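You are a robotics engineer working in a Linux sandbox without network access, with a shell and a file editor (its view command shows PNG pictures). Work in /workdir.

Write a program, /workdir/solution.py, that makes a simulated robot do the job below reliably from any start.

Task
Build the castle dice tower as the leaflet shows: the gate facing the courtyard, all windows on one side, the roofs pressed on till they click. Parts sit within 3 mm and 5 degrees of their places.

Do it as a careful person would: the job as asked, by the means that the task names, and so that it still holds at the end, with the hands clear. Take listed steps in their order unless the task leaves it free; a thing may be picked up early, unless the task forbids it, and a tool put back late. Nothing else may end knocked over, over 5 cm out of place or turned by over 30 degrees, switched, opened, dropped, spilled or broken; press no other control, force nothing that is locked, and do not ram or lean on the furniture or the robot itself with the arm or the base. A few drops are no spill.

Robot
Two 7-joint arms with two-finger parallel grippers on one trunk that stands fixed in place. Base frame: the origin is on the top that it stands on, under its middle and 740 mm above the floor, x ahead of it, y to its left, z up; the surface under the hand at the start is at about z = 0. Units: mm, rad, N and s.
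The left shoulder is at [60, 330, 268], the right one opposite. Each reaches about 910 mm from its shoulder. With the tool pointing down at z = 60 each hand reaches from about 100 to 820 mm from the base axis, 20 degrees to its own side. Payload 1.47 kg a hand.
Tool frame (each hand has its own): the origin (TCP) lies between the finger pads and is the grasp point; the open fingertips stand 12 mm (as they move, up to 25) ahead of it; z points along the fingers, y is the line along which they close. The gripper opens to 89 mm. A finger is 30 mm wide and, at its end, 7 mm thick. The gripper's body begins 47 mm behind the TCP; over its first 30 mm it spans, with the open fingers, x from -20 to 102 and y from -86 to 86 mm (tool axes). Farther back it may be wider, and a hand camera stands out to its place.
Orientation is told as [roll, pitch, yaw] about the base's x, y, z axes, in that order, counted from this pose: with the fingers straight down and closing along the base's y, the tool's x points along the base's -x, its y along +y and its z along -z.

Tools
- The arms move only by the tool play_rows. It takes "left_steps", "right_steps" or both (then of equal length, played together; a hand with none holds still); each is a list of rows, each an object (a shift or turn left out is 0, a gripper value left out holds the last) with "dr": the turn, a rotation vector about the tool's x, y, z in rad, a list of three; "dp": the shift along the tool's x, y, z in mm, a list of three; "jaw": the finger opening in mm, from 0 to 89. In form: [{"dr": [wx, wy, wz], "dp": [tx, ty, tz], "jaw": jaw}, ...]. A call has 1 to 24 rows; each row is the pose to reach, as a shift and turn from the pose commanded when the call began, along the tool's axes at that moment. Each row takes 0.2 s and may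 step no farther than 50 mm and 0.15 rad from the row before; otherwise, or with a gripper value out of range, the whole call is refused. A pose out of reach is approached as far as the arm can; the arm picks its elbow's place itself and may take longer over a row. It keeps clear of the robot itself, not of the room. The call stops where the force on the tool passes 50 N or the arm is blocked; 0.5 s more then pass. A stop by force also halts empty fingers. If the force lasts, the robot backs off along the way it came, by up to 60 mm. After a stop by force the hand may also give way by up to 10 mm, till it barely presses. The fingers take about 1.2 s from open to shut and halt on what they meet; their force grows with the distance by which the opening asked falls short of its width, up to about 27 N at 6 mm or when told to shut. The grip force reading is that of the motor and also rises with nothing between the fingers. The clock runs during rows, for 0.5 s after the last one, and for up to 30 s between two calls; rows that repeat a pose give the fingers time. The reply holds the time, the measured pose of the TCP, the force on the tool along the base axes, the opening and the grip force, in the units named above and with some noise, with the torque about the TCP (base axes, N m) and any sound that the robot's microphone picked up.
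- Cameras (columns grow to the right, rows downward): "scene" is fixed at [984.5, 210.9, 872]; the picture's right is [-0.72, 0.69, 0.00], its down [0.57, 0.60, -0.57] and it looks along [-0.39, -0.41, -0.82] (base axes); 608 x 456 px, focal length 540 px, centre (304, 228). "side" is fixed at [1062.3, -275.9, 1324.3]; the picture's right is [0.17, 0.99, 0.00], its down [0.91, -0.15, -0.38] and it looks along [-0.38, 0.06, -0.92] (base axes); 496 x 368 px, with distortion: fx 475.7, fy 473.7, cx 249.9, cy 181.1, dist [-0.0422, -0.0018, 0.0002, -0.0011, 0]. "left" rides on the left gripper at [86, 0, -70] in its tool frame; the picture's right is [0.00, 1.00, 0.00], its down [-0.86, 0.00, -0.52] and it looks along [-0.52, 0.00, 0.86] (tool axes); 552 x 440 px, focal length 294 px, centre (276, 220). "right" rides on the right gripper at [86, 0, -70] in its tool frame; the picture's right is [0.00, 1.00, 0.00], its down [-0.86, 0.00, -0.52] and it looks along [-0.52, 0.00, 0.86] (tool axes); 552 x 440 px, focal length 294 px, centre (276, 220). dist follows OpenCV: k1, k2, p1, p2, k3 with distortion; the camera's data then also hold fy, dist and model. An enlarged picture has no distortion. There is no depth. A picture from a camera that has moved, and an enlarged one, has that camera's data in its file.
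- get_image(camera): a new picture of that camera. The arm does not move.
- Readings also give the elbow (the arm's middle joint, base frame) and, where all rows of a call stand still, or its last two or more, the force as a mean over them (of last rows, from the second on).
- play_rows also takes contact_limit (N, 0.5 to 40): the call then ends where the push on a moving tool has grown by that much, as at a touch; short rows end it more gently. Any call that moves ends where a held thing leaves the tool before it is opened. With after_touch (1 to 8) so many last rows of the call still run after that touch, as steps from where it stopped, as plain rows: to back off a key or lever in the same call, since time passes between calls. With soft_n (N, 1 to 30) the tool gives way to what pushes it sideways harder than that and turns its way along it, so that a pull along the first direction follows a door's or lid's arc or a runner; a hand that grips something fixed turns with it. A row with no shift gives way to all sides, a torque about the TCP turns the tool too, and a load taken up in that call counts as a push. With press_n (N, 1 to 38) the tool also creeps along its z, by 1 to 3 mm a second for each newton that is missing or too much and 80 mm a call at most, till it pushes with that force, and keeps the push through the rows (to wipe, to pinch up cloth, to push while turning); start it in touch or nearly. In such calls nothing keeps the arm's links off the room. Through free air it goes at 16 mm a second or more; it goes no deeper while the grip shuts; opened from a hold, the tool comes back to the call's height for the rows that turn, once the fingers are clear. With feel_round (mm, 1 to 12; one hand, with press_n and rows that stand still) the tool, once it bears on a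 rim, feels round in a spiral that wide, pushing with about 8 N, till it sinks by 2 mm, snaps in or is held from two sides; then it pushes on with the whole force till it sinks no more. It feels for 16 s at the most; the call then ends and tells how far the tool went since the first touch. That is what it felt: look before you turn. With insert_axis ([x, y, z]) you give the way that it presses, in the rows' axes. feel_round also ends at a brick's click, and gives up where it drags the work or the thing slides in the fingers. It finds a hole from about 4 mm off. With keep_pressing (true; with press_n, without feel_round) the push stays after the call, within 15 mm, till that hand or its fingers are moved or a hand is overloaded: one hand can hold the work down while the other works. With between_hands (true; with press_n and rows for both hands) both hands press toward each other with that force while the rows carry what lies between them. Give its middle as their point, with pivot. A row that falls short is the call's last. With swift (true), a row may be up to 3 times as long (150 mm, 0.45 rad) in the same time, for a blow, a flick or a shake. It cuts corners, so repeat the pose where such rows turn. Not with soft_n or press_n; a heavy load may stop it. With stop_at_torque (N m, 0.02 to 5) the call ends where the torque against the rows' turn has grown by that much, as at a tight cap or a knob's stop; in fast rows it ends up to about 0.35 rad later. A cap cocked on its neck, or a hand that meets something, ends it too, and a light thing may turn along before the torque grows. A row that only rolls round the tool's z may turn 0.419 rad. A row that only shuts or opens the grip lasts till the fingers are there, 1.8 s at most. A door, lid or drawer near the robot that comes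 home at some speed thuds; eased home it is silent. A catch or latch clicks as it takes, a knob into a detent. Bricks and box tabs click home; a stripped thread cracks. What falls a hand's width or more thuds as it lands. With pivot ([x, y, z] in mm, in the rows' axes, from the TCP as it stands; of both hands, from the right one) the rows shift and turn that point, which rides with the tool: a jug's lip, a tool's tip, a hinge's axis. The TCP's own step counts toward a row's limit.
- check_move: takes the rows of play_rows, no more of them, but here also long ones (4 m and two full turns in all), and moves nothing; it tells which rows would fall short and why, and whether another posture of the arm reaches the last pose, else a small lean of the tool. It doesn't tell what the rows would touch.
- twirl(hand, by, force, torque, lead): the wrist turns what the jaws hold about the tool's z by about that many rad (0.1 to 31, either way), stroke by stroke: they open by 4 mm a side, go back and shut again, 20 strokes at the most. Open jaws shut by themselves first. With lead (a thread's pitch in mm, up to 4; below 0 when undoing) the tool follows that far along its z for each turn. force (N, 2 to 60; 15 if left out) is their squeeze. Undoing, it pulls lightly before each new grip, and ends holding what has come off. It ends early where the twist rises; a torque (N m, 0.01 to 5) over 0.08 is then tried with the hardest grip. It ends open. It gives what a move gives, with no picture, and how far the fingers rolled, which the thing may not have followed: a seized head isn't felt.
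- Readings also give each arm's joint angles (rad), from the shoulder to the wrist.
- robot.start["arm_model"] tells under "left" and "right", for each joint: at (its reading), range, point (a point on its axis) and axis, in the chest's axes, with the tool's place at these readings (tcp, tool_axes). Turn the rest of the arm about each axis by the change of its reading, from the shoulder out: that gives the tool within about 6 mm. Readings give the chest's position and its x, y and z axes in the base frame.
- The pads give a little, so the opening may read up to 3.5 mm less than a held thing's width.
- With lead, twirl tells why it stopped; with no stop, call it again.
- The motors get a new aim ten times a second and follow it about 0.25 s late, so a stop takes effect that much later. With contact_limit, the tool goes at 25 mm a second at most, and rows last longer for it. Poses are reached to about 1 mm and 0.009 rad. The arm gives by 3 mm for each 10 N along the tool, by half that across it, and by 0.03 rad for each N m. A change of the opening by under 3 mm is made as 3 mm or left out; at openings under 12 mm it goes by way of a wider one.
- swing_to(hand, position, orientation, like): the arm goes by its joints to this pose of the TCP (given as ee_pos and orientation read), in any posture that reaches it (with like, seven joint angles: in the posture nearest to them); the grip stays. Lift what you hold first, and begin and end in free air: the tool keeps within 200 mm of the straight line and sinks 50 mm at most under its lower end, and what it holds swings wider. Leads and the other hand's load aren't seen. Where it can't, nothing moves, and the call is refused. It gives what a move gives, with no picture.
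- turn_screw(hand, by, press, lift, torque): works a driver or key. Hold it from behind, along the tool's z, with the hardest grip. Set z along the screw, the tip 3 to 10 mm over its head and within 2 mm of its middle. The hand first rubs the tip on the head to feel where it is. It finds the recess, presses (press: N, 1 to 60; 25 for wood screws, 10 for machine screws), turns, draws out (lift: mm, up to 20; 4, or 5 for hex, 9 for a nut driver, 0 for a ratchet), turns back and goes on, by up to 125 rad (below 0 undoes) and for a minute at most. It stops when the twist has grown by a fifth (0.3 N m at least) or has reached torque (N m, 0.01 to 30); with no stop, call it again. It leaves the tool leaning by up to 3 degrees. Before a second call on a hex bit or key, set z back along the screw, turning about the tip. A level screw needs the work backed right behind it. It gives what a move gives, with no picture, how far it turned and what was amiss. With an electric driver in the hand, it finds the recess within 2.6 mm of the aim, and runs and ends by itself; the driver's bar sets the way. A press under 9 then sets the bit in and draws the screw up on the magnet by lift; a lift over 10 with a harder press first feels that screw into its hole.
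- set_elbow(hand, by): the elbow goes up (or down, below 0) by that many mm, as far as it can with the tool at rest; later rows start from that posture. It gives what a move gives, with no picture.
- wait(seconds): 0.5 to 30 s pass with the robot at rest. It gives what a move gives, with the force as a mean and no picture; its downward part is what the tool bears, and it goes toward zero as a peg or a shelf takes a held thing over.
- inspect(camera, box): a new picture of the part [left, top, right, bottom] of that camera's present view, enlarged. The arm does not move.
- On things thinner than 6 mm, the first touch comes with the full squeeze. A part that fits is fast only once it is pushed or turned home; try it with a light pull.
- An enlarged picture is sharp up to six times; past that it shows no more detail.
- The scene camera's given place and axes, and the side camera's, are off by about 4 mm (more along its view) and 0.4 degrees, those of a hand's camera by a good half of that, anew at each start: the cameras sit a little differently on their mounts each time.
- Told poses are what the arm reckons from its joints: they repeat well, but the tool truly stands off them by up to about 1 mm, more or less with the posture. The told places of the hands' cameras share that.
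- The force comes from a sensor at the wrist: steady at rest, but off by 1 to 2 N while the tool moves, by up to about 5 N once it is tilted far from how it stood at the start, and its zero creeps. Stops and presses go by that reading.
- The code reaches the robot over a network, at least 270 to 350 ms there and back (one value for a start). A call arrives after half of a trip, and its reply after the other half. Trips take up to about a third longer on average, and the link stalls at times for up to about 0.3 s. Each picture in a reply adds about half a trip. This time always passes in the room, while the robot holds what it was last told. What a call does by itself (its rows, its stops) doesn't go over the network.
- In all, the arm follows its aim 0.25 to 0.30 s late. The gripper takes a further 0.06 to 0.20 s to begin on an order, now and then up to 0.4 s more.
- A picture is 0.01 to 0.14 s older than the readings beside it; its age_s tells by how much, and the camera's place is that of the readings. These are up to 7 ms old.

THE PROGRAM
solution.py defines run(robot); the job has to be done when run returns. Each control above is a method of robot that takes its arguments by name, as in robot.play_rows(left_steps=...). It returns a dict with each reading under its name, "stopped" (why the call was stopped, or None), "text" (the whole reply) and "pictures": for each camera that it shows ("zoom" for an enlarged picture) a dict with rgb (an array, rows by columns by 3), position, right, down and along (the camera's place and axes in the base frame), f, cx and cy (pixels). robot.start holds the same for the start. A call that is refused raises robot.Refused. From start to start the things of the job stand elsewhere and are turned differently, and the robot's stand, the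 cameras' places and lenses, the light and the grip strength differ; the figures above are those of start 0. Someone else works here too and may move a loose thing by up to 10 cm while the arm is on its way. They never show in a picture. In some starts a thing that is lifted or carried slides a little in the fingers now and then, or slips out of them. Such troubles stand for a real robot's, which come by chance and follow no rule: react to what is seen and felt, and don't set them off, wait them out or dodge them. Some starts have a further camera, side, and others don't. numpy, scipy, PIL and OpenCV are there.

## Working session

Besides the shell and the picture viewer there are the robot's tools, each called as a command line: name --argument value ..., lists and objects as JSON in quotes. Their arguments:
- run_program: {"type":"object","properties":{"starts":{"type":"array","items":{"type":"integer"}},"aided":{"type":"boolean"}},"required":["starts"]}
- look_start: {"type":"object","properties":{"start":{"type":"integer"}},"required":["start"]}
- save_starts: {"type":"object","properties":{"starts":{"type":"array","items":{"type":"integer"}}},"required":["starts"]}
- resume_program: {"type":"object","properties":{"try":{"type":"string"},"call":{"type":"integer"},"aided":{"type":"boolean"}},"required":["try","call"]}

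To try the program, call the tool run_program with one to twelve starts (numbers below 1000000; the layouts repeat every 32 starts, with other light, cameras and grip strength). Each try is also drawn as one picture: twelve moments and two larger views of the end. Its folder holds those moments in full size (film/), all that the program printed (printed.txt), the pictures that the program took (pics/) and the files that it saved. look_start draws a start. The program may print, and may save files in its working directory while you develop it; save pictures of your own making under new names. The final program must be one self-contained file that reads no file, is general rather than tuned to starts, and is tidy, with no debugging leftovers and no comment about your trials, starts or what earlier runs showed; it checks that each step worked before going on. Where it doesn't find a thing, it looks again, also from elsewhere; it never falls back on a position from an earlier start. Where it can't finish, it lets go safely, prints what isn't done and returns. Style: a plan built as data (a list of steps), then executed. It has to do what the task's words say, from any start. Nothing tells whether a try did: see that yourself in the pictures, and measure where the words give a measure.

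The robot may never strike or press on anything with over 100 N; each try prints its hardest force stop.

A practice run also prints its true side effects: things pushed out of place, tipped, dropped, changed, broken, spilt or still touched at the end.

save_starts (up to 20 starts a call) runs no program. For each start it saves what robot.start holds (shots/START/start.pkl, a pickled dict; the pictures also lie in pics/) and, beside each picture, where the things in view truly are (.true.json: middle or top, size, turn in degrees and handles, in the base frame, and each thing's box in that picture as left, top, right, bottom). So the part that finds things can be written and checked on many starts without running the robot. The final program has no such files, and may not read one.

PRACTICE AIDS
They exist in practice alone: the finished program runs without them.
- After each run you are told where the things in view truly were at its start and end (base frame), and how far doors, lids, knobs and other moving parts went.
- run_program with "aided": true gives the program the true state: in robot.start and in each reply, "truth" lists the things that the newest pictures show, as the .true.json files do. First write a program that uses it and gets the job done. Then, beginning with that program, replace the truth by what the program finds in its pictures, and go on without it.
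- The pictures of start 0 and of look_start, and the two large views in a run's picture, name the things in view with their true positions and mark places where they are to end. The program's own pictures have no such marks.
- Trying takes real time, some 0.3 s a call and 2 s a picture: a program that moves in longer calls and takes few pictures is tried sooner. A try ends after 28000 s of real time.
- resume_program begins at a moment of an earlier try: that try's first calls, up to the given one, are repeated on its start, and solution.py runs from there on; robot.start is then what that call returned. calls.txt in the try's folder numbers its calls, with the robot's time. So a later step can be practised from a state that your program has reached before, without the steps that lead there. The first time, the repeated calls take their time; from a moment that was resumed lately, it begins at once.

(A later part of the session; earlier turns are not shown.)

run_program --starts '[161,193,185,150,151,152,154,155,157,158,159,174]'

```text
start 161: the program ran to its end; ended at 847 s after 410 calls; force stops 0; side effects: none; picture: runs/034_start161/film.png
truly, at the start (base frame, mm): castle courtyard middle [461.0, -43.0, 7.0], turned 71.0 degrees; grey gatehouse middle [591.0, -241.0, 34.0], turned 131.0 degrees; beige storey middle [760.0, -254.0, 28.0], turned 131.0 degrees; purple storey middle [682.0, -163.0, 28.0], turned 131.0 degrees; battlement crown middle [669.0, -332.0, 24.0], turned 131.0 degrees; long rampart middle [354.0, 206.0, 21.0], turned 130.0 degrees; long rampart middle [312.0, 171.0, 21.0], turned 130.0 degrees; short rampart middle [277.0, 298.0, 21.0], turned -140.0 degrees; corner pillar middle [245.0, 48.0, 26.0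], turned 130.0 degrees; red pennant middle [164.0, 144.0, 30.0], turned 130.0 degrees; corner pillar middle [210.0, 90.0, 26.0], turned 130.0 degrees; yellow pennant middle [122.0, 194.0, 30.0], turned 130.0 degrees; blue turret roof middle [294.0, 96.0, 17.0], turned 130.0 degrees; blue turret roof middle [258.0, 138.0, 17.0], turned 130.0 degrees; blue turret roof middle [206.0, 173.0, 11.0], turned 69.0 degrees; blue turret roof middle [187.0, 222.0, 17.0], turned 130.0 degrees
truly, at the end (base frame, mm): castle courtyard middle [461.0, -43.0, 7.0], turned 71.0 degrees; grey gatehouse middle [441.0, -103.0, 38.0], turned 71.0 degrees; beige storey middle [441.0, -103.0, 86.0], turned 71.0 degrees; purple storey middle [441.0, -102.0, 128.0], turned 70.0 degrees; battlement crown middle [441.0, -103.0, 166.0], turned 160.0 degrees; long rampart middle [502.0, -36.0, 25.0], turned -109.0 degrees; long rampart middle [434.0, -12.0, 25.0], turned 71.0 degrees; short rampart middle [488.0, 34.0, 25.0], turned -109.0 degrees; corner pillar middle [522.0, 22.0, 30.0], turned -19.0 degrees; red pennant middle [525.0, 32.0, 64.0], turned 71.0 degrees; corner pillar middle [454.0, 46.0, 30.0], turned -19.0 degrees; yellow pennant middle [457.0, 56.0, 64.0], turned 71.0 degrees; blue turret roof middle [469.0, -89.0, 193.0], turned 127.0 degrees; blue turret roof middle [427.0, -74.0, 193.0], turned -19.0 degrees; blue turret roof middle [454.0, -131.0, 193.0], turned -81.0 degrees; blue turret roof middle [413.0, -116.0, 193.0], turned -158.0 degrees
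The castle is built.
peak MB 414 cpu 139

start 193: the program ran to its end; ended at 866 s after 419 calls; force stops 0; side effects: none; picture: runs/034_start193/film.png
truly, at the start (base frame, mm): castle courtyard middle [461.0, -43.0, 7.0], turned 71.0 degrees; grey gatehouse middle [591.0, -241.0, 34.0], turned 131.0 degrees; beige storey middle [760.0, -254.0, 28.0], turned 131.0 degrees; purple storey middle [682.0, -163.0, 28.0], turned 131.0 degrees; battlement crown middle [669.0, -332.0, 24.0], turned 131.0 degrees; long rampart middle [354.0, 206.0, 21.0], turned 130.0 degrees; long rampart middle [312.0, 171.0, 21.0], turned 130.0 degrees; short rampart middle [277.0, 298.0, 21.0], turned -140.0 degrees; corner pillar middle [245.0, 48.0, 26.0], turned 130.0 degrees; red pennant middle [164.0, 144.0, 30.0], turned 130.0 degrees; corner pillar middle [210.0, 90.0, 26.0], turned 130.0 degrees; yellow pennant middle [122.0, 194.0, 30.0], turned 130.0 degrees; blue turret roof middle [294.0, 96.0, 17.0], turned 130.0 degrees; blue turret roof middle [258.0, 138.0, 17.0], turned 130.0 degrees; blue turret roof middle [206.0, 173.0, 11.0], turned 69.0 degrees; blue turret roof middle [187.0, 222.0, 17.0], turned 130.0 degrees
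truly, at the end (base frame, mm): castle courtyard middle [462.0, -43.0, 7.0], turned 71.0 degrees; grey gatehouse middle [441.0, -103.0, 38.0], turned 70.0 degrees; beige storey middle [441.0, -103.0, 86.0], turned 70.0 degrees; purple storey middle [440.0, -103.0, 128.0], turned 70.0 degrees; battlement crown middle [440.0, -103.0, 166.0], turned 160.0 degrees; long rampart middle [434.0, -13.0, 25.0], turned 71.0 degrees; long rampart middle [502.0, -37.0, 25.0], turned -109.0 degrees; short rampart middle [488.0, 34.0, 25.0], turned -109.0 degrees; corner pillar middle [522.0, 22.0, 30.0], turned 161.0 degrees; red pennant middle [526.0, 32.0, 64.0], turned 72.0 degrees; corner pillar middle [454.0, 45.0, 30.0], turned 161.0 degrees; yellow pennant middle [458.0, 55.0, 64.0], turned 71.0 degrees; blue turret roof middle [468.0, -90.0, 193.0], turned 113.0 degrees; blue turret roof middle [412.0, -116.0, 193.0], turned 129.0 degrees; blue turret roof middle [427.0, -75.0, 193.0], turned 100.0 degrees; blue turret roof middle [453.0, -131.0, 193.0], turned 139.0 degrees
The castle is built.
peak MB 420 cpu 140

start 185: the program ran to its end; ended at 967 s after 441 calls; force stops 0; side effects: none; picture: runs/034_start185/film.png
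truly, at the start (base frame, mm): castle courtyard middle [472.0, 5.0, 7.0], turned 5.0 degrees; grey gatehouse middle [586.0, -239.0, 34.0], turned 133.0 degrees; beige storey middle [755.0, -244.0, 28.0], turned 133.0 degrees; purple storey middle [672.0, -156.0, 28.0], turned 134.0 degrees; battlement crown middle [668.0, -326.0, 24.0], turned 134.0 degrees; long rampart middle [357.0, 215.0, 21.0], turned 133.0 degrees; long rampart middle [316.0, 178.0, 21.0], turned 133.0 degrees; short rampart middle [276.0, 304.0, 21.0], turned -137.0 degrees; corner pillar middle [254.0, 53.0, 26.0], turned 133.0 degrees; red pennant middle [169.0, 146.0, 30.0], turned 132.0 degrees; corner pillar middle [217.0, 94.0, 26.0], turned 133.0 degrees; yellow pennant middle [125.0, 194.0, 30.0], turned 132.0 degrees; blue turret roof middle [301.0, 103.0, 17.0], turned 133.0 degrees; blue turret roof middle [225.0, 170.0, 11.0], turned 2.0 degrees; blue turret roof middle [265.0, 225.0, 11.0], turned -36.0 degrees; blue turret roof middle [189.0, 224.0, 17.0], turned 133.0 degrees
truly, at the end (base frame, mm): castle courtyard middle [472.0, 5.0, 7.0], turned 5.0 degrees; grey gatehouse middle [409.0, 0.0, 38.0], turned 5.0 degrees; beige storey middle [409.0, 0.0, 86.0], turned 5.0 degrees; purple storey middle [409.0, 1.0, 128.0], turned 5.0 degrees; battlement crown middle [409.0, 1.0, 166.0], turned -175.0 degrees; long rampart middle [488.0, 43.0, 25.0], turned -175.0 degrees; long rampart middle [494.0, -29.0, 25.0], turned -175.0 degrees; short rampart middle [553.0, 13.0, 25.0], turned -175.0 degrees; corner pillar middle [550.0, 48.0, 30.0], turned 95.0 degrees; red pennant middle [567.0, -23.0, 64.0], turned 5.0 degrees; corner pillar middle [556.0, -24.0, 30.0], turned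 -174.0 degrees; yellow pennant middle [560.0, 50.0, 64.0], turned 5.0 degrees; blue turret roof middle [429.0, 25.0, 193.0], turned -131.0 degrees; blue turret roof middle [433.0, -19.0, 193.0], turned -24.0 degrees; blue turret roof middle [385.0, 21.0, 193.0], turned 156.0 degrees; blue turret roof middle [389.0, -23.0, 193.0], turned 153.0 degrees
The castle is built.
peak MB 449 cpu 174

start 150: the program ran to its end; ended at 555 s after 216 calls; force stops 0; side effects: none; picture: runs/034_start150/film.png
truly, at the start (base frame, mm): castle courtyard middle [522.0, -186.0, 7.0], turned 170.0 degrees; grey gatehouse middle [497.0, -435.0, 34.0], turned 84.0 degrees; beige storey middle [605.0, -566.0, 28.0], turned 84.0 degrees; purple storey middle [616.0, -447.0, 28.0], turned 84.0 degrees; battlement crown middle [485.0, -554.0, 24.0], turned 84.0 degrees; long rampart middle [650.0, 45.0, 21.0], turned 87.0 degrees; long rampart middle [595.0, 48.0, 21.0], turned 87.0 degrees; short rampart middle [657.0, 165.0, 21.0], turned 177.0 degrees; corner pillar middle [462.0, 6.0, 26.0], turned 87.0 degrees; red pennant middle [470.0, 131.0, 30.0], turned 87.0 degrees; corner pillar middle [465.0, 61.0, 26.0], turned 87.0 degrees; yellow pennant middle [473.0, 196.0, 30.0], turned 87.0 degrees; blue turret roof middle [530.0, 7.0, 17.0], turned 87.0 degrees; blue turret roof middle [508.0, 73.0, 11.0], turned 159.0 degrees; blue turret roof middle [577.0, 141.0, 11.0], turned 166.0 degrees; blue turret roof middle [540.0, 172.0, 17.0], turned 87.0 degrees
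truly, at the end (base frame, mm): castle courtyard middle [522.0, -185.0, 7.0], turned 170.0 degrees; grey gatehouse middle [497.0, -435.0, 34.0], turned 84.0 degrees; beige storey middle [605.0, -566.0, 28.0], turned 84.0 degrees; purple storey middle [616.0, -447.0, 28.0], turned 84.0 degrees; battlement crown middle [485.0, -554.0, 24.0], turned 84.0 degrees; long rampart middle [671.0, 13.0, 7.0], turned 87.0 degrees; long rampart middle [509.0, -147.0, 25.0], turned -10.0 degrees; short rampart middle [442.0, -171.0, 25.0], turned -10.0 degrees; corner pillar middle [436.0, -207.0, 30.0], turned 171.0 degrees; red pennant middle [469.0, 132.0, 29.0], turned 87.0 degrees; corner pillar middle [448.0, -135.0, 30.0], turned 80.0 degrees; yellow pennant middle [473.0, 197.0, 29.0], turned 87.0 degrees; blue turret roof middle [530.0, 7.0, 17.0], turned 87.0 degrees; blue turret roof middle [507.0, 73.0, 11.0], turned 159.0 degrees; blue turret roof middle [576.0, 141.0, 11.0], turned 166.0 degrees; blue turret roof middle [539.0, 172.0, 17.0], turned 87.0 degrees
fetch: the long rampart slipped out of the fingers
fetch: no grip suited the long rampart where it lay
fetch: no grip suited the long rampart where it lay
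fetch: no grip suited the long rampart where it lay
fetch: no grip suited the long rampart where it lay
fetch: no grip suited the long rampart where it lay
fetch: no grip suited the long rampart where it lay
fetch: no grip suited the long rampart where it lay
fetch: no grip suited the long rampart where it lay
fetch: no grip suited the long rampart where it lay
fetch: no grip suited the long rampart where it lay
fetch: no grip suited the long rampart where it lay
Not done: fetch long rampart, fetch gatehouse, fetch beige storey, fetch purple storey, fetch crown, fetch roof, press roof, fetch red pennant, turn red pennant, fetch yellow pennant, turn yellow pennant
peak MB 316 cpu 179

start 151: the program ran to its end; ended at 921 s after 438 calls; force stops 0; side effects: none; picture: runs/034_start151/film.png
truly, at the start (base frame, mm): castle courtyard middle [555.0, -177.0, 7.0], turned -166.0 degrees; grey gatehouse middle [489.0, -446.0, 34.0], turned 96.0 degrees; beige storey middle [622.0, -552.0, 28.0], turned 96.0 degrees; purple storey middle [609.0, -432.0, 28.0], turned 96.0 degrees; battlement crown middle [503.0, -565.0, 24.0], turned 96.0 degrees; long rampart middle [642.0, 52.0, 21.0], turned 90.0 degrees; long rampart middle [587.0, 52.0, 21.0], turned 90.0 degrees; short rampart middle [642.0, 172.0, 21.0], turned 180.0 degrees; corner pillar middle [457.0, 2.0, 26.0], turned 90.0 degrees; red pennant middle [457.0, 128.0, 30.0], turned 90.0 degrees; corner pillar middle [457.0, 57.0, 26.0], turned 90.0 degrees; yellow pennant middle [457.0, 193.0, 30.0], turned 90.0 degrees; blue turret roof middle [525.0, 7.0, 17.0], turned 90.0 degrees; blue turret roof middle [544.0, 90.0, 11.0], turned -101.0 degrees; blue turret roof middle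 [578.0, 131.0, 11.0], turned -144.0 degrees; blue turret roof middle [525.0, 172.0, 17.0], turned 90.0 degrees
truly, at the end (base frame, mm): castle courtyard middle [555.0, -177.0, 7.0], turned -166.0 degrees; grey gatehouse middle [617.0, -162.0, 38.0], turned -166.0 degrees; beige storey middle [617.0, -162.0, 86.0], turned -166.0 degrees; purple storey middle [617.0, -162.0, 128.0], turned -166.0 degrees; battlement crown middle [617.0, -162.0, 166.0], turned -166.0 degrees; long rampart middle [545.0, -216.0, 25.0], turned -166.0 degrees; long rampart middle [528.0, -146.0, 25.0], turned -166.0 degrees; short rampart middle [476.0, -196.0, 25.0], turned 14.0 degrees; corner pillar middle [485.0, -230.0, 30.0], turned -76.0 degrees; red pennant middle [457.0, -164.0, 64.0], turned -166.0 degrees; corner pillar middle [468.0, -161.0, 30.0], turned 104.0 degrees; yellow pennant middle [475.0, -233.0, 64.0], turned -166.0 degrees; blue turret roof middle [633.0, -135.0, 193.0], turned 118.0 degrees; blue turret roof middle [591.0, -146.0, 193.0], turned 160.0 degrees; blue turret roof middle [601.0, -189.0, 193.0], turned -106.0 degrees; blue turret roof middle [644.0, -178.0, 193.0], turned 13.0 degrees
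fetch: the gatehouse does not sit right
fetch: the gatehouse shows differently from each side
The castle is built.
peak MB 375 cpu 152

start 152: the program ran to its end; ended at 919 s after 423 calls; force stops 0; side effects: none; picture: runs/034_start152/film.png
truly, at the start (base frame, mm): castle courtyard middle [536.0, -184.0, 7.0], turned -26.0 degrees; grey gatehouse middle [511.0, -387.0, 34.0], turned 82.0 degrees; beige storey middle [613.0, -522.0, 28.0], turned 82.0 degrees; purple storey middle [629.0, -403.0, 28.0], turned 82.0 degrees; battlement crown middle [494.0, -506.0, 24.0], turned 82.0 degrees; long rampart middle [651.0, 53.0, 21.0], turned 84.0 degrees; long rampart middle [596.0, 59.0, 21.0], turned 84.0 degrees; short rampart middle [663.0, 173.0, 21.0], turned 174.0 degrees; corner pillar middle [462.0, 23.0, 26.0], turned 84.0 degrees; red pennant middle [475.0, 147.0, 30.0], turned 84.0 degrees; corner pillar middle [467.0, 77.0, 26.0], turned 84.0 degrees; yellow pennant middle [481.0, 212.0, 30.0], turned 84.0 degrees; blue turret roof middle [530.0, 21.0, 17.0], turned 84.0 degrees; blue turret roof middle [551.0, 89.0, 11.0], turned -16.0 degrees; blue turret roof middle [541.0, 130.0, 17.0], turned 84.0 degrees; blue turret roof middle [547.0, 185.0, 17.0], turned 84.0 degrees
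truly, at the end (base frame, mm): castle courtyard middle [537.0, -185.0, 7.0], turned -26.0 degrees; grey gatehouse middle [480.0, -156.0, 38.0], turned -26.0 degrees; beige storey middle [480.0, -157.0, 86.0], turned -26.0 degrees; purple storey middle [480.0, -157.0, 128.0], turned -26.0 degrees; battlement crown middle [480.0, -157.0, 166.0], turned -27.0 degrees; long rampart middle [570.0, -161.0, 25.0], turned 154.0 degrees; long rampart middle [538.0, -225.0, 25.0], turned -26.0 degrees; short rampart middle [609.0, -221.0, 25.0], turned 153.0 degrees; corner pillar middle [594.0, -253.0, 30.0], turned 154.0 degrees; red pennant middle [603.0, -257.0, 64.0], turned -27.0 degrees; corner pillar middle [625.0, -189.0, 30.0], turned 155.0 degrees; yellow pennant middle [635.0, -194.0, 64.0], turned -25.0 degrees; blue turret roof middle [509.0, -147.0, 193.0], turned 75.0 degrees; blue turret roof middle [470.0, -127.0, 193.0], turned 126.0 degrees; blue turret roof middle [450.0, -166.0, 193.0], turned -30.0 degrees; blue turret roof middle [490.0, -186.0, 193.0], turned 145.0 degrees
The castle is built.
peak MB 360 cpu 181

start 154: the program ran to its end; ended at 900 s after 425 calls; force stops 0; side effects: none; picture: runs/034_start154/film.png
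truly, at the start (base frame, mm): castle courtyard middle [535.0, -202.0, 7.0], turned -92.0 degrees; grey gatehouse middle [485.0, -412.0, 34.0], turned 94.0 degrees; beige storey middle [613.0, -524.0, 28.0], turned 94.0 degrees; purple storey middle [605.0, -404.0, 28.0], turned 94.0 degrees; battlement crown middle [493.0, -532.0, 24.0], turned 94.0 degrees; long rampart middle [643.0, 61.0, 21.0], turned 90.0 degrees; long rampart middle [588.0, 60.0, 21.0], turned 90.0 degrees; short rampart middle [642.0, 181.0, 21.0], turned -180.0 degrees; corner pillar middle [458.0, 9.0, 26.0], turned 90.0 degrees; red pennant middle [457.0, 135.0, 30.0], turned 90.0 degrees; corner pillar middle [458.0, 64.0, 26.0], turned 90.0 degrees; yellow pennant middle [457.0, 200.0, 30.0], turned 90.0 degrees; blue turret roof middle [526.0, 15.0, 17.0], turned 90.0 degrees; blue turret roof middle [526.0, 70.0, 17.0], turned 90.0 degrees; blue turret roof middle [497.0, 105.0, 11.0], turned -93.0 degrees; blue turret roof middle [525.0, 180.0, 17.0], turned 90.0 degrees
truly, at the end (base frame, mm): castle courtyard middle [535.0, -203.0, 7.0], turned -93.0 degrees; grey gatehouse middle [538.0, -139.0, 38.0], turned -93.0 degrees; beige storey middle [538.0, -138.0, 86.0], turned -93.0 degrees; purple storey middle [538.0, -138.0, 128.0], turned -93.0 degrees; battlement crown middle [538.0, -138.0, 166.0], turned 177.0 degrees; long rampart middle [570.0, -223.0, 25.0], turned 87.0 degrees; long rampart middle [498.0, -220.0, 25.0], turned 87.0 degrees; short rampart middle [531.0, -284.0, 25.0], turned 87.0 degrees; corner pillar middle [567.0, -285.0, 30.0], turned 87.0 degrees; red pennant middle [495.0, -293.0, 64.0], turned -93.0 degrees; corner pillar middle [495.0,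 -282.0, 30.0], turned 87.0 degrees; yellow pennant middle [566.0, -296.0, 64.0], turned -93.0 degrees; blue turret roof middle [561.0, -117.0, 193.0], turned -123.0 degrees; blue turret roof middle [559.0, -161.0, 193.0], turned 87.0 degrees; blue turret roof middle [517.0, -116.0, 193.0], turned 150.0 degrees; blue turret roof middle [515.0, -159.0, 193.0], turned -62.0 degrees
fetch: the fingers did not get hold of the roof
The castle is built.
peak MB 370 cpu 165

start 155: the program ran to its end; ended at 911 s after 415 calls; force stops 0; side effects: none; picture: runs/034_start155/film.png
truly, at the start (base frame, mm): castle courtyard middle [529.0, -181.0, 7.0], turned -100.0 degrees; grey gatehouse middle [485.0, -409.0, 34.0], turned 93.0 degrees; beige storey middle [610.0, -524.0, 28.0], turned 93.0 degrees; purple storey middle [605.0, -404.0, 28.0], turned 93.0 degrees; battlement crown middle [491.0, -529.0, 24.0], turned 93.0 degrees; long rampart middle [648.0, 46.0, 21.0], turned 82.0 degrees; long rampart middle [593.0, 54.0, 21.0], turned 82.0 degrees; short rampart middle [665.0, 165.0, 21.0], turned 172.0 degrees; corner pillar middle [458.0, 22.0, 26.0], turned 82.0 degrees; red pennant middle [475.0, 147.0, 30.0], turned 82.0 degrees; corner pillar middle [465.0, 77.0, 26.0], turned 82.0 degrees; yellow pennant middle [485.0, 211.0, 30.0], turned 82.0 degrees; blue turret roof middle [526.0, 18.0, 17.0], turned 82.0 degrees; blue turret roof middle [557.0, 103.0, 11.0], turned 95.0 degrees; blue turret roof middle [582.0, 147.0, 11.0], turned 159.0 degrees; blue turret roof middle [549.0, 181.0, 17.0], turned 82.0 degrees
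truly, at the end (base frame, mm): castle courtyard middle [529.0, -181.0, 7.0], turned -100.0 degrees; grey gatehouse middle [540.0, -118.0, 38.0], turned -100.0 degrees; beige storey middle [540.0, -118.0, 86.0], turned -100.0 degrees; purple storey middle [540.0, -118.0, 128.0], turned -100.0 degrees; battlement crown middle [540.0, -118.0, 166.0], turned -100.0 degrees; long rampart middle [490.0, -194.0, 25.0], turned 80.0 degrees; long rampart middle [561.0, -205.0, 25.0], turned 80.0 degrees; short rampart middle [516.0, -261.0, 25.0], turned 80.0 degrees; corner pillar middle [551.0, -267.0, 30.0], turned -10.0 degrees; red pennant middle [478.0, -265.0, 64.0], turned -101.0 degrees; corner pillar middle [480.0, -254.0, 30.0], turned -10.0 degrees; yellow pennant middle [549.0, -277.0, 64.0], turned -101.0 degrees; blue turret roof middle [558.0, -144.0, 193.0], turned -14.0 degrees; blue turret roof middle [522.0, -93.0, 193.0], turned 143.0 degrees; blue turret roof middle [514.0, -136.0, 193.0], turned -157.0 degrees; blue turret roof middle [565.0, -100.0, 193.0], turned 100.0 degrees
fetch: the fingers did not get hold of the roof
The castle is built.
peak MB 393 cpu 151

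start 157: the program ran to its end; ended at 910 s after 440 calls; force stops 0; side effects: none; picture: runs/034_start157/film.png
truly, at the start (base frame, mm): castle courtyard middle [550.0, -233.0, 7.0], turned -11.0 degrees; grey gatehouse middle [498.0, -443.0, 34.0], turned 89.0 degrees; beige storey middle [616.0, -565.0, 28.0], turned 89.0 degrees; purple storey middle [618.0, -445.0, 28.0], turned 89.0 degrees; battlement crown middle [496.0, -563.0, 24.0], turned 89.0 degrees; long rampart middle [641.0, 49.0, 21.0], turned 86.0 degrees; long rampart middle [587.0, 53.0, 21.0], turned 86.0 degrees; short rampart middle [651.0, 168.0, 21.0], turned 176.0 degrees; corner pillar middle [453.0, 13.0, 26.0], turned 86.0 degrees; red pennant middle [463.0, 138.0, 30.0], turned 86.0 degrees; corner pillar middle [457.0, 68.0, 26.0], turned 86.0 degrees; yellow pennant middle [468.0, 203.0, 30.0], turned 86.0 degrees; blue turret roof middle [521.0, 13.0, 17.0], turned 86.0 degrees; blue turret roof middle [545.0, 57.0, 11.0], turned -118.0 degrees; blue turret roof middle [530.0, 122.0, 17.0], turned 86.0 degrees; blue turret roof middle [534.0, 177.0, 17.0], turned 86.0 degrees
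truly, at the end (base frame, mm): castle courtyard middle [550.0, -233.0, 7.0], turned -11.0 degrees; grey gatehouse middle [488.0, -221.0, 38.0], turned -11.0 degrees; beige storey middle [488.0, -221.0, 86.0], turned -11.0 degrees; purple storey middle [488.0, -221.0, 128.0], turned -11.0 degrees; battlement crown middle [489.0, -221.0, 166.0], turned 169.0 degrees; long rampart middle [562.0, -273.0, 25.0], turned 169.0 degrees; long rampart middle [576.0, -202.0, 25.0], turned -11.0 degrees; short rampart middle [630.0, -249.0, 25.0], turned 169.0 degrees; corner pillar middle [637.0, -214.0, 30.0], turned 79.0 degrees; red pennant middle [633.0, -287.0, 64.0], turned -11.0 degrees; corner pillar middle [622.0, -285.0, 30.0], turned -12.0 degrees; yellow pennant middle [648.0, -216.0, 64.0], turned -10.0 degrees; blue turret roof middle [506.0, -247.0, 193.0], turned 105.0 degrees; blue turret roof middle [471.0, -195.0, 193.0], turned 93.0 degrees; blue turret roof middle [515.0, -204.0, 193.0], turned -25.0 degrees; blue turret roof middle [463.0, -238.0, 193.0], turned -120.0 degrees
The castle is built.
peak MB 491 cpu 150

start 158: the program ran to its end; ended at 835 s after 401 calls; force stops 0; side effects: none; picture: runs/034_start158/film.png
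truly, at the start (base frame, mm): castle courtyard middle [567.0, -179.0, 7.0], turned 111.0 degrees; grey gatehouse middle [493.0, -443.0, 34.0], turned 97.0 degrees; beige storey middle [626.0, -548.0, 28.0], turned 97.0 degrees; purple storey middle [612.0, -429.0, 28.0], turned 97.0 degrees; battlement crown middle [507.0, -562.0, 24.0], turned 97.0 degrees; long rampart middle [650.0, 50.0, 21.0], turned 90.0 degrees; long rampart middle [595.0, 50.0, 21.0], turned 90.0 degrees; short rampart middle [650.0, 170.0, 21.0], turned 180.0 degrees; corner pillar middle [465.0, 0.0, 26.0], turned 90.0 degrees; red pennant middle [465.0, 125.0, 30.0], turned 90.0 degrees; corner pillar middle [465.0, 55.0, 26.0], turned 90.0 degrees; yellow pennant middle [465.0, 190.0, 30.0], turned 90.0 degrees; blue turret roof middle [533.0, 5.0, 17.0], turned 90.0 degrees; blue turret roof middle [533.0, 60.0, 17.0], turned 90.0 degrees; blue turret roof middle [571.0, 102.0, 11.0], turned 72.0 degrees; blue turret roof middle [533.0, 170.0, 17.0], turned 90.0 degrees
truly, at the end (base frame, mm): castle courtyard middle [567.0, -178.0, 7.0], turned 111.0 degrees; grey gatehouse middle [591.0, -238.0, 38.0], turned 111.0 degrees; beige storey middle [591.0, -238.0, 86.0], turned 111.0 degrees; purple storey middle [591.0, -238.0, 128.0], turned 112.0 degrees; battlement crown middle [590.0, -238.0, 166.0], turned 112.0 degrees; long rampart middle [594.0, -148.0, 25.0], turned 111.0 degrees; long rampart middle [527.0, -174.0, 25.0], turned 111.0 degrees; short rampart middle [537.0, -103.0, 25.0], turned -68.0 degrees; corner pillar middle [504.0, -116.0, 30.0], turned -68.0 degrees; red pennant middle [567.0, -80.0, 64.0], turned 110.0 degrees; corner pillar middle [571.0,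 -90.0, 30.0], turned 112.0 degrees; yellow pennant middle [500.0, -106.0, 64.0], turned 111.0 degrees; blue turret roof middle [562.0, -225.0, 193.0], turned 127.0 degrees; blue turret roof middle [578.0, -266.0, 193.0], turned 172.0 degrees; blue turret roof middle [603.0, -209.0, 193.0], turned 111.0 degrees; blue turret roof middle [619.0, -250.0, 193.0], turned 66.0 degrees
The castle is built.
peak MB 361 cpu 126

start 159: the program ran to its end; ended at 867 s after 425 calls; force stops 0; side effects: none; picture: runs/034_start159/film.png
truly, at the start (base frame, mm): castle courtyard middle [568.0, -194.0, 7.0], turned 102.0 degrees; grey gatehouse middle [497.0, -447.0, 34.0], turned 85.0 degrees; beige storey middle [606.0, -578.0, 28.0], turned 85.0 degrees; purple storey middle [617.0, -458.0, 28.0], turned 85.0 degrees; battlement crown middle [486.0, -566.0, 24.0], turned 85.0 degrees; long rampart middle [658.0, 64.0, 21.0], turned 93.0 degrees; long rampart middle [603.0, 61.0, 21.0], turned 93.0 degrees; short rampart middle [651.0, 184.0, 21.0], turned -177.0 degrees; corner pillar middle [476.0, 4.0, 26.0], turned 93.0 degrees; red pennant middle [469.0, 129.0, 30.0], turned 93.0 degrees; corner pillar middle [473.0, 59.0, 26.0], turned 93.0 degrees; yellow pennant middle [465.0, 194.0, 30.0], turned 93.0 degrees; blue turret roof middle [543.0, 12.0, 17.0], turned 93.0 degrees; blue turret roof middle [602.0, 129.0, 11.0], turned -93.0 degrees; blue turret roof middle [540.0, 147.0, 11.0], turned 31.0 degrees; blue turret roof middle [534.0, 177.0, 17.0], turned 93.0 degrees
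truly, at the end (base frame, mm): castle courtyard middle [569.0, -194.0, 7.0], turned 102.0 degrees; grey gatehouse middle [582.0, -257.0, 38.0], turned 102.0 degrees; beige storey middle [582.0, -258.0, 86.0], turned 102.0 degrees; purple storey middle [582.0, -258.0, 128.0], turned 102.0 degrees; battlement crown middle [583.0, -258.0, 166.0], turned 12.0 degrees; long rampart middle [600.0, -169.0, 25.0], turned 102.0 degrees; long rampart middle [529.0, -183.0, 25.0], turned 102.0 degrees; short rampart middle [551.0, -115.0, 25.0], turned 102.0 degrees; corner pillar middle [587.0, -108.0, 30.0], turned 102.0 degrees; red pennant middle [585.0, -98.0, 64.0], turned 101.0 degrees; corner pillar middle [516.0, -123.0, 30.0], turned 12.0 degrees; yellow pennant middle [514.0, -112.0, 64.0], turned 102.0 degrees; blue turret roof middle [566.0, -284.0, 193.0], turned -153.0 degrees; blue turret roof middle [600.0, -232.0, 193.0], turned 53.0 degrees; blue turret roof middle [557.0, -241.0, 193.0], turned 164.0 degrees; blue turret roof middle [609.0, -275.0, 193.0], turned -33.0 degrees
The castle is built.
peak MB 347 cpu 123

start 174: the program ran to its end; ended at 941 s after 427 calls; force stops 0; side effects: none; picture: runs/034_start174/film.png
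truly, at the start (base frame, mm): castle courtyard middle [444.0, -89.0, 7.0], turned 51.0 degrees; grey gatehouse middle [565.0, -225.0, 34.0], turned 135.0 degrees; beige storey middle [735.0, -224.0, 28.0], turned 135.0 degrees; purple storey middle [650.0, -139.0, 28.0], turned 135.0 degrees; battlement crown middle [651.0, -309.0, 24.0], turned 135.0 degrees; long rampart middle [354.0, 212.0, 21.0], turned 135.0 degrees; long rampart middle [315.0, 173.0, 21.0], turned 135.0 degrees; short rampart middle [269.0, 297.0, 21.0], turned -135.0 degrees; corner pillar middle [258.0, 46.0, 26.0], turned 135.0 degrees; red pennant middle [169.0, 135.0, 30.0], turned 135.0 degrees; corner pillar middle [219.0, 85.0, 26.0], turned 135.0 degrees; yellow pennant middle [123.0, 181.0, 30.0], turned 135.0 degrees; blue turret roof middle [303.0, 98.0, 17.0], turned 135.0 degrees; blue turret roof middle [285.0, 156.0, 11.0], turned -45.0 degrees; blue turret roof middle [221.0, 145.0, 11.0], turned -153.0 degrees; blue turret roof middle [186.0, 214.0, 17.0], turned 135.0 degrees
truly, at the end (base frame, mm): castle courtyard middle [444.0, -91.0, 7.0], turned 52.0 degrees; grey gatehouse middle [405.0, -141.0, 38.0], turned 52.0 degrees; beige storey middle [405.0, -141.0, 86.0], turned 52.0 degrees; purple storey middle [405.0, -141.0, 128.0], turned 52.0 degrees; battlement crown middle [405.0, -141.0, 166.0], turned -38.0 degrees; long rampart middle [484.0, -98.0, 25.0], turned -128.0 degrees; long rampart middle [427.0, -54.0, 25.0], turned -128.0 degrees; short rampart middle [494.0, -27.0, 25.0], turned -129.0 degrees; corner pillar middle [523.0, -50.0, 30.0], turned 142.0 degrees; red pennant middle [530.0, -42.0, 64.0], turned 52.0 degrees; corner pillar middle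 [466.0, -5.0, 30.0], turned 142.0 degrees; yellow pennant middle [472.0, 3.0, 64.0], turned 53.0 degrees; blue turret roof middle [436.0, -137.0, 193.0], turned -173.0 degrees; blue turret roof middle [408.0, -172.0, 193.0], turned -67.0 degrees; blue turret roof middle [401.0, -110.0, 193.0], turned 79.0 degrees; blue turret roof middle [374.0, -144.0, 193.0], turned -83.0 degrees
The castle is built.
peak MB 484 cpu 173
```

```bash
cd /workdir && tail -60 runs/034_start150/dev.txt | cut -c1-260; grep -n "def " src/e_planner.py src/g_builder.py src/f_table.py | cut -c1-160
```

```text
    #198 t504 r swing move<travel n1  p[ 558.2 -164.8  284.3] F[ 0.3 -0.8  0.6] o88.8  
    #200 look 45 check
      follow courtyard q0.97 d[ 0.17 -0.38 -0.  ] r[ 0.    0.   -0.06]
      is_gone long rampart q0.97 d[-0.46 -0.    0.15] r[0.08 0.03 0.13]
      is_gone short rampart q0.86 d[ 0.49 -0.29 -0.04] r[ 0.01 -0.04 -0.25]
      is_gone pillar q0.80 d[0.21 0.14 0.16] r[0.1  0.06 0.31]
      is_gone pillar q0.91 d[ 0.19 -0.1   0.19] r[ 0.03 -0.08  0.44]
    #201 t510 r swing move<travel n1  p[657.5   5.7 290.7] F[ 0.3 -0.2  0.9] o88.8  
    #203 look 46 overview
      is_gone roof q0.80 d[ 0.64  0.35 -0.67] r[-0.49 -0.02 -0.25]
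      is_gone roof q0.81 d[0.11 1.26 0.43] r[ 0.41 -0.01  0.2 ]
      is_gone roof q0.85 d[ 0.58 -1.21 -0.2 ] r[ 0.01  0.   -0.  ]
      is_gone roof q0.88 d[ 0.35 -1.18 -0.22] r[-0. -0.  0.]
      is_gone red pennant q0.82 d[-0.99  0.97  0.08] r[ 1.78  0.8  -1.34]
      candidates long rampart q0.33 d[ 2.08 -4.51 -0.09] r[0.04 0.02 0.1 ]
      search long rampart 5s 0.90@654,14L 0.74@682,13L 0.46@656,44 0.47@745,-133L 0.45@742,-89L 0.40@745,-24L
      seen long rampart [654.05  13.51   6.45] h87.5 l90.0
   snapshot 203
== long rampart NO WAY w0 from [654.05  13.51   6.45] h87.5 l90.0 (1s)
fetch: no grip suited the long rampart where it lay
    #204 t523 r swing move<travel n1  p[ 557.8 -163.1  285.9] F[ 0.3 -0.6  0.9] o88.8  
    #206 look 47 check
      follow courtyard q0.97 d[ 0.2   0.22 -0.01] r[-0.   -0.    0.01]
      is_gone long rampart q0.97 d[-0.45 -0.    0.1 ] r[0.05 0.03 0.09]
      is_gone short rampart q0.89 d[ 0.46 -0.23 -0.17] r[ 0.   -0.04 -0.38]
      is_gone pillar q0.81 d[0.19 0.12 0.08] r[ 0.08  0.05 -0.04]
      is_gone pillar q0.89 d[ 0.28 -0.13  0.15] r[ 0.03 -0.09  0.41]
    #207 t528 r swing move<travel n1  p[658.3   6.9 291.4] F[0.  0.  1.4] o88.8  
    #209 look 48 overview
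      is_gone roof q0.83 d[ 0.58  0.65 -0.48] r[ 0.5  -0.01  0.25]
      is_gone roof q0.85 d[-0.    1.07  0.65] r[ 0.36 -0.    0.18]
      is_gone roof q0.88 d[ 0.26 -1.14 -0.21] r[ 0. -0. -0.]
      is_gone roof q0.86 d[ 0.19 -1.06 -0.21] r[-0. -0.  0.]
      is_gone red pennant q0.87 d[-0.91  1.31  0.11] r[ 2.05  0.88 -1.06]
      candidates long rampart q0.28 d[ 3.76 -4.42 -0.09] r[0.04 0.01 0.03]
      search long rampart 4s 0.91@654,14L 0.62@696,12L 0.53@688,22 0.51@745,-34L 0.49@744,-134L 0.45@742,-35L
      seen long rampart [653.84  13.8    6.45] h87.4 l90.0
   snapshot 209
== long rampart NO WAY w0 from [653.84  13.8    6.45] h87.4 l90.0 (1s)
fetch: no grip suited the long rampart where it lay
    #210 t539 r swing move<travel n1  p[ 557.6 -164.2  285.2] F[-0.6 -0.6  1. ] o88.8  
    #212 look 49 check
      follow courtyard q0.97 d[-0.33 -0.33 -0.23] r[ 0.  0. -0.]
      is_gone long rampart q0.96 d[-0.54 -0.03 -0.01] r[0.08 0.03 0.11]
      is_gone short rampart q0.90 d[ 0.43 -0.29 -0.13] r[ 0.01 -0.03 -0.22]
      is_gone pillar q0.80 d[ 0.18 -0.01 -0.06] r[0.04 0.04 0.01]
      is_gone pillar q0.91 d[ 0.26 -0.2   0.28] r[ 0.03 -0.09  0.31]
    #213 t544 r swing move<travel n1  p[657.8   4.  290.4] F[-0.1 -0.1  0.5] o88.8  
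    #215 look 50 overview
      is_gone roof q0.80 d[ 0.92  0.46 -1.03] r[ 0.09 -0.02  0.05]
      is_gone roof q0.87 d[0.14 1.65 0.45] r[ 0.27 -0.    0.13]
      is_gone roof q0.86 d[ 0.72 -1.73 -0.23] r[ 0.01 -0.   -0.  ]
      is_gone roof q0.83 d[ 0.57 -1.46 -0.23] r[-0. -0.  0.]
      is_gone red pennant q0.80 d[-1.61  0.98  0.13] r[ 2.4   1.22 -0.92]
      candidates long rampart q0.20 d[-1.11 -2.13 -0.12] r[ 0.   -0.    4.08]
      search long rampart 4s 0.89@654,13L 0.77@682,13L 0.54@677,45 0.48@743,-37L 0.48@745,-70L 0.45@742,-97L
      seen long rampart [654.23  13.23   6.45] h87.6 l90.0
    #216 t554 r swing move<park n1  p[ 331.2 -499.9  329.8] F[ 0.3 -0.6  0.8] o88.8  
Not done: fetch long rampart, fetch gatehouse, fetch beige storey, fetch purple storey, fetch crown, fetch roof, press roof, fetch red pennant, turn red pennant, fetch yellow pennant, turn yellow pennant
peak MB 316 cpu 179
src/e_planner.py:16:def clearance(balls, solids):
src/e_planner.py:33:def wrists(tools):
src/e_planner.py:37:def within_reason(tools):
src/e_planner.py:42:def posture_costs(arm, tools, opening, solids, least=1.0):
src/e_planner.py:78:    def opening(self):
src/e_planner.py:83:def grips(shape):
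src/e_planner.py:99:def nips(shape):
src/e_planner.py:108:def equal_turns(shape):
src/e_planner.py:114:def grip_costs(arm, some, poses, solids, letting_go):
src/e_planner.py:137:def transfers(arms, some, sources, goals, solids, tolls=0.0):
src/e_planner.py:149:def best_transfer(arms, shape, pose, goals, solids, tolls=0.0, onward=None, holds=grips):
src/e_planner.py:169:def partners(arms, shape, goals, solids):
src/e_planner.py:176:def nip_costs(arms, shape, poses, solids):
src/e_planner.py:183:def best_handover(arms, shape, pose, goals, solids, tolls):
src/e_planner.py:204:def best_turn(arms, shape, pose, angle, solids):
src/e_planner.py:217:def best_touch(arms, tips, solids, shift=0 * UP):
src/e_planner.py:227:def pushes(arms, shape, pose, ground, fixed, loose):
src/e_planner.py:229:    def gaps(points, solids):
src/e_planner.py:263:def routes(arm, goal, solids):
src/e_planner.py:265:    def room(joints, some):
src/e_planner.py:269:    def is_clear(first, last, demands):
src/g_builder.py:35:    def work_off(self, plan):
src/g_builder.py:54:    def attempt(self, action, *arguments):
src/g_builder.py:62:    def left_of(self, step):
src/g_builder.py:74:    def let_go(self, arm):
src/g_builder.py:91:    def lift_off(self, arm):
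src/g_builder.py:98:    def fetch(self, step):
src/g_builder.py:124:    def choose(self, thing, goals):
src/g_builder.py:150:    def approach(self, thing, way):
src/g_builder.py:162:    def take(self, thing, way, wider=1.8):
src/g_builder.py:183:    def hand_over(self, thing, first, second):
src/g_builder.py:197:    def shut_over(self, arm, tool):
src/g_builder.py:203:    def push(self, thing):
src/g_builder.py:223:    def release(self, arm):
src/g_builder.py:228:    def set_down(self, arm, place):
src/g_builder.py:239:    def measure_load(self, arm, view):
src/g_builder.py:261:    def feel_load(self, arm, mouth, fitting):
src/g_builder.py:271:    def follow(self, arm, view, host):
src/g_builder.py:281:    def host(self, step, seat):
src/g_builder.py:284:    def target(self, host, seat, fitting):
src/g_builder.py:289:    def mouth_seen(self, arm, host, seat, fitting, height=None):
src/g_builder.py:306:    def build_in(self, arm, step, seat):
src/g_builder.py:325:    def dip_in(self, arm, mouth, fitting, attempt):
src/g_builder.py:347:    def drop_in(self, arm, mouth, fitting, attempt):
src/g_builder.py:357:    def confirm(self, arm, thing, step, seat):
src/g_builder.py:375:    def turn(self, step):
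src/g_builder.py:395:    def press(self, step):
src/g_builder.py:418:    def check(self, step=None):
src/g_builder.py:473:def run(robot):
src/f_table.py:23:    def shape(self):
src/f_table.py:27:    def middle(self):
src/f_table.py:31:    def fallen(self):
src/f_table.py:36:    def flat(self):
src/f_table.py:44:    def __init__(self, robot, things):
src/f_table.py:55:    def all(self, kind):
src/f_table.py:58:    def known(self, *but):
src/f_table.py:61:    def built(self):
src/f_table.py:64:    def solids(self, *but):
src/f_table.py:69:    def occluders(self, arm, *but):
src/f_table.py:72:    def ground(self, point):
src/f_table.py:79:    def afloat(self, shape, pose):
src/f_table.py:83:    def relocate(self, thing, pose):
src/f_table.py:101:    def park(self, *but):
src/f_table.py:106:    def travel(self, arm, goal):
src/f_table.py:113:    def move(self, arm, goal):
src/f_table.py:130:    def hover_over(self, point):
src/f_table.py:152:    def candidates(self, view, thing, others):
src/f_table.py:162:    def is_free(self, view, thing, pose):
src/f_table.py:175:    def note_sighting(self, thing, pose, view, others):
src/f_table.py:185:    def bedded(self, thing, view, others):
src/f_table.py:187:        def rested(slope_x, slope_y, rise):
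src/f_table.py:210:    def close_up(self, arm, thing, pose, others):
src/f_table.py:225:    def take_stock(self, arm, view, kind):
src/f_table.py:242:    def is_gone(self, arm, view, thing):
src/f_table.py:252:    def overview(self, place, things):
src/f_table.py:264:    def seek(self, things, hints=()):
src/f_table.py:281:    def sight(self, arm, thing):
src/f_table.py:290:    def hints(self, scene, kind):
src/f_table.py:292:        def merit(result):
src/f_table.py:299:    def survey(self):
src/f_table.py:313:    def free_spots(self, thing, spots, solids):
src/f_table.py:323:    def free_places(self, thing, rests):
```

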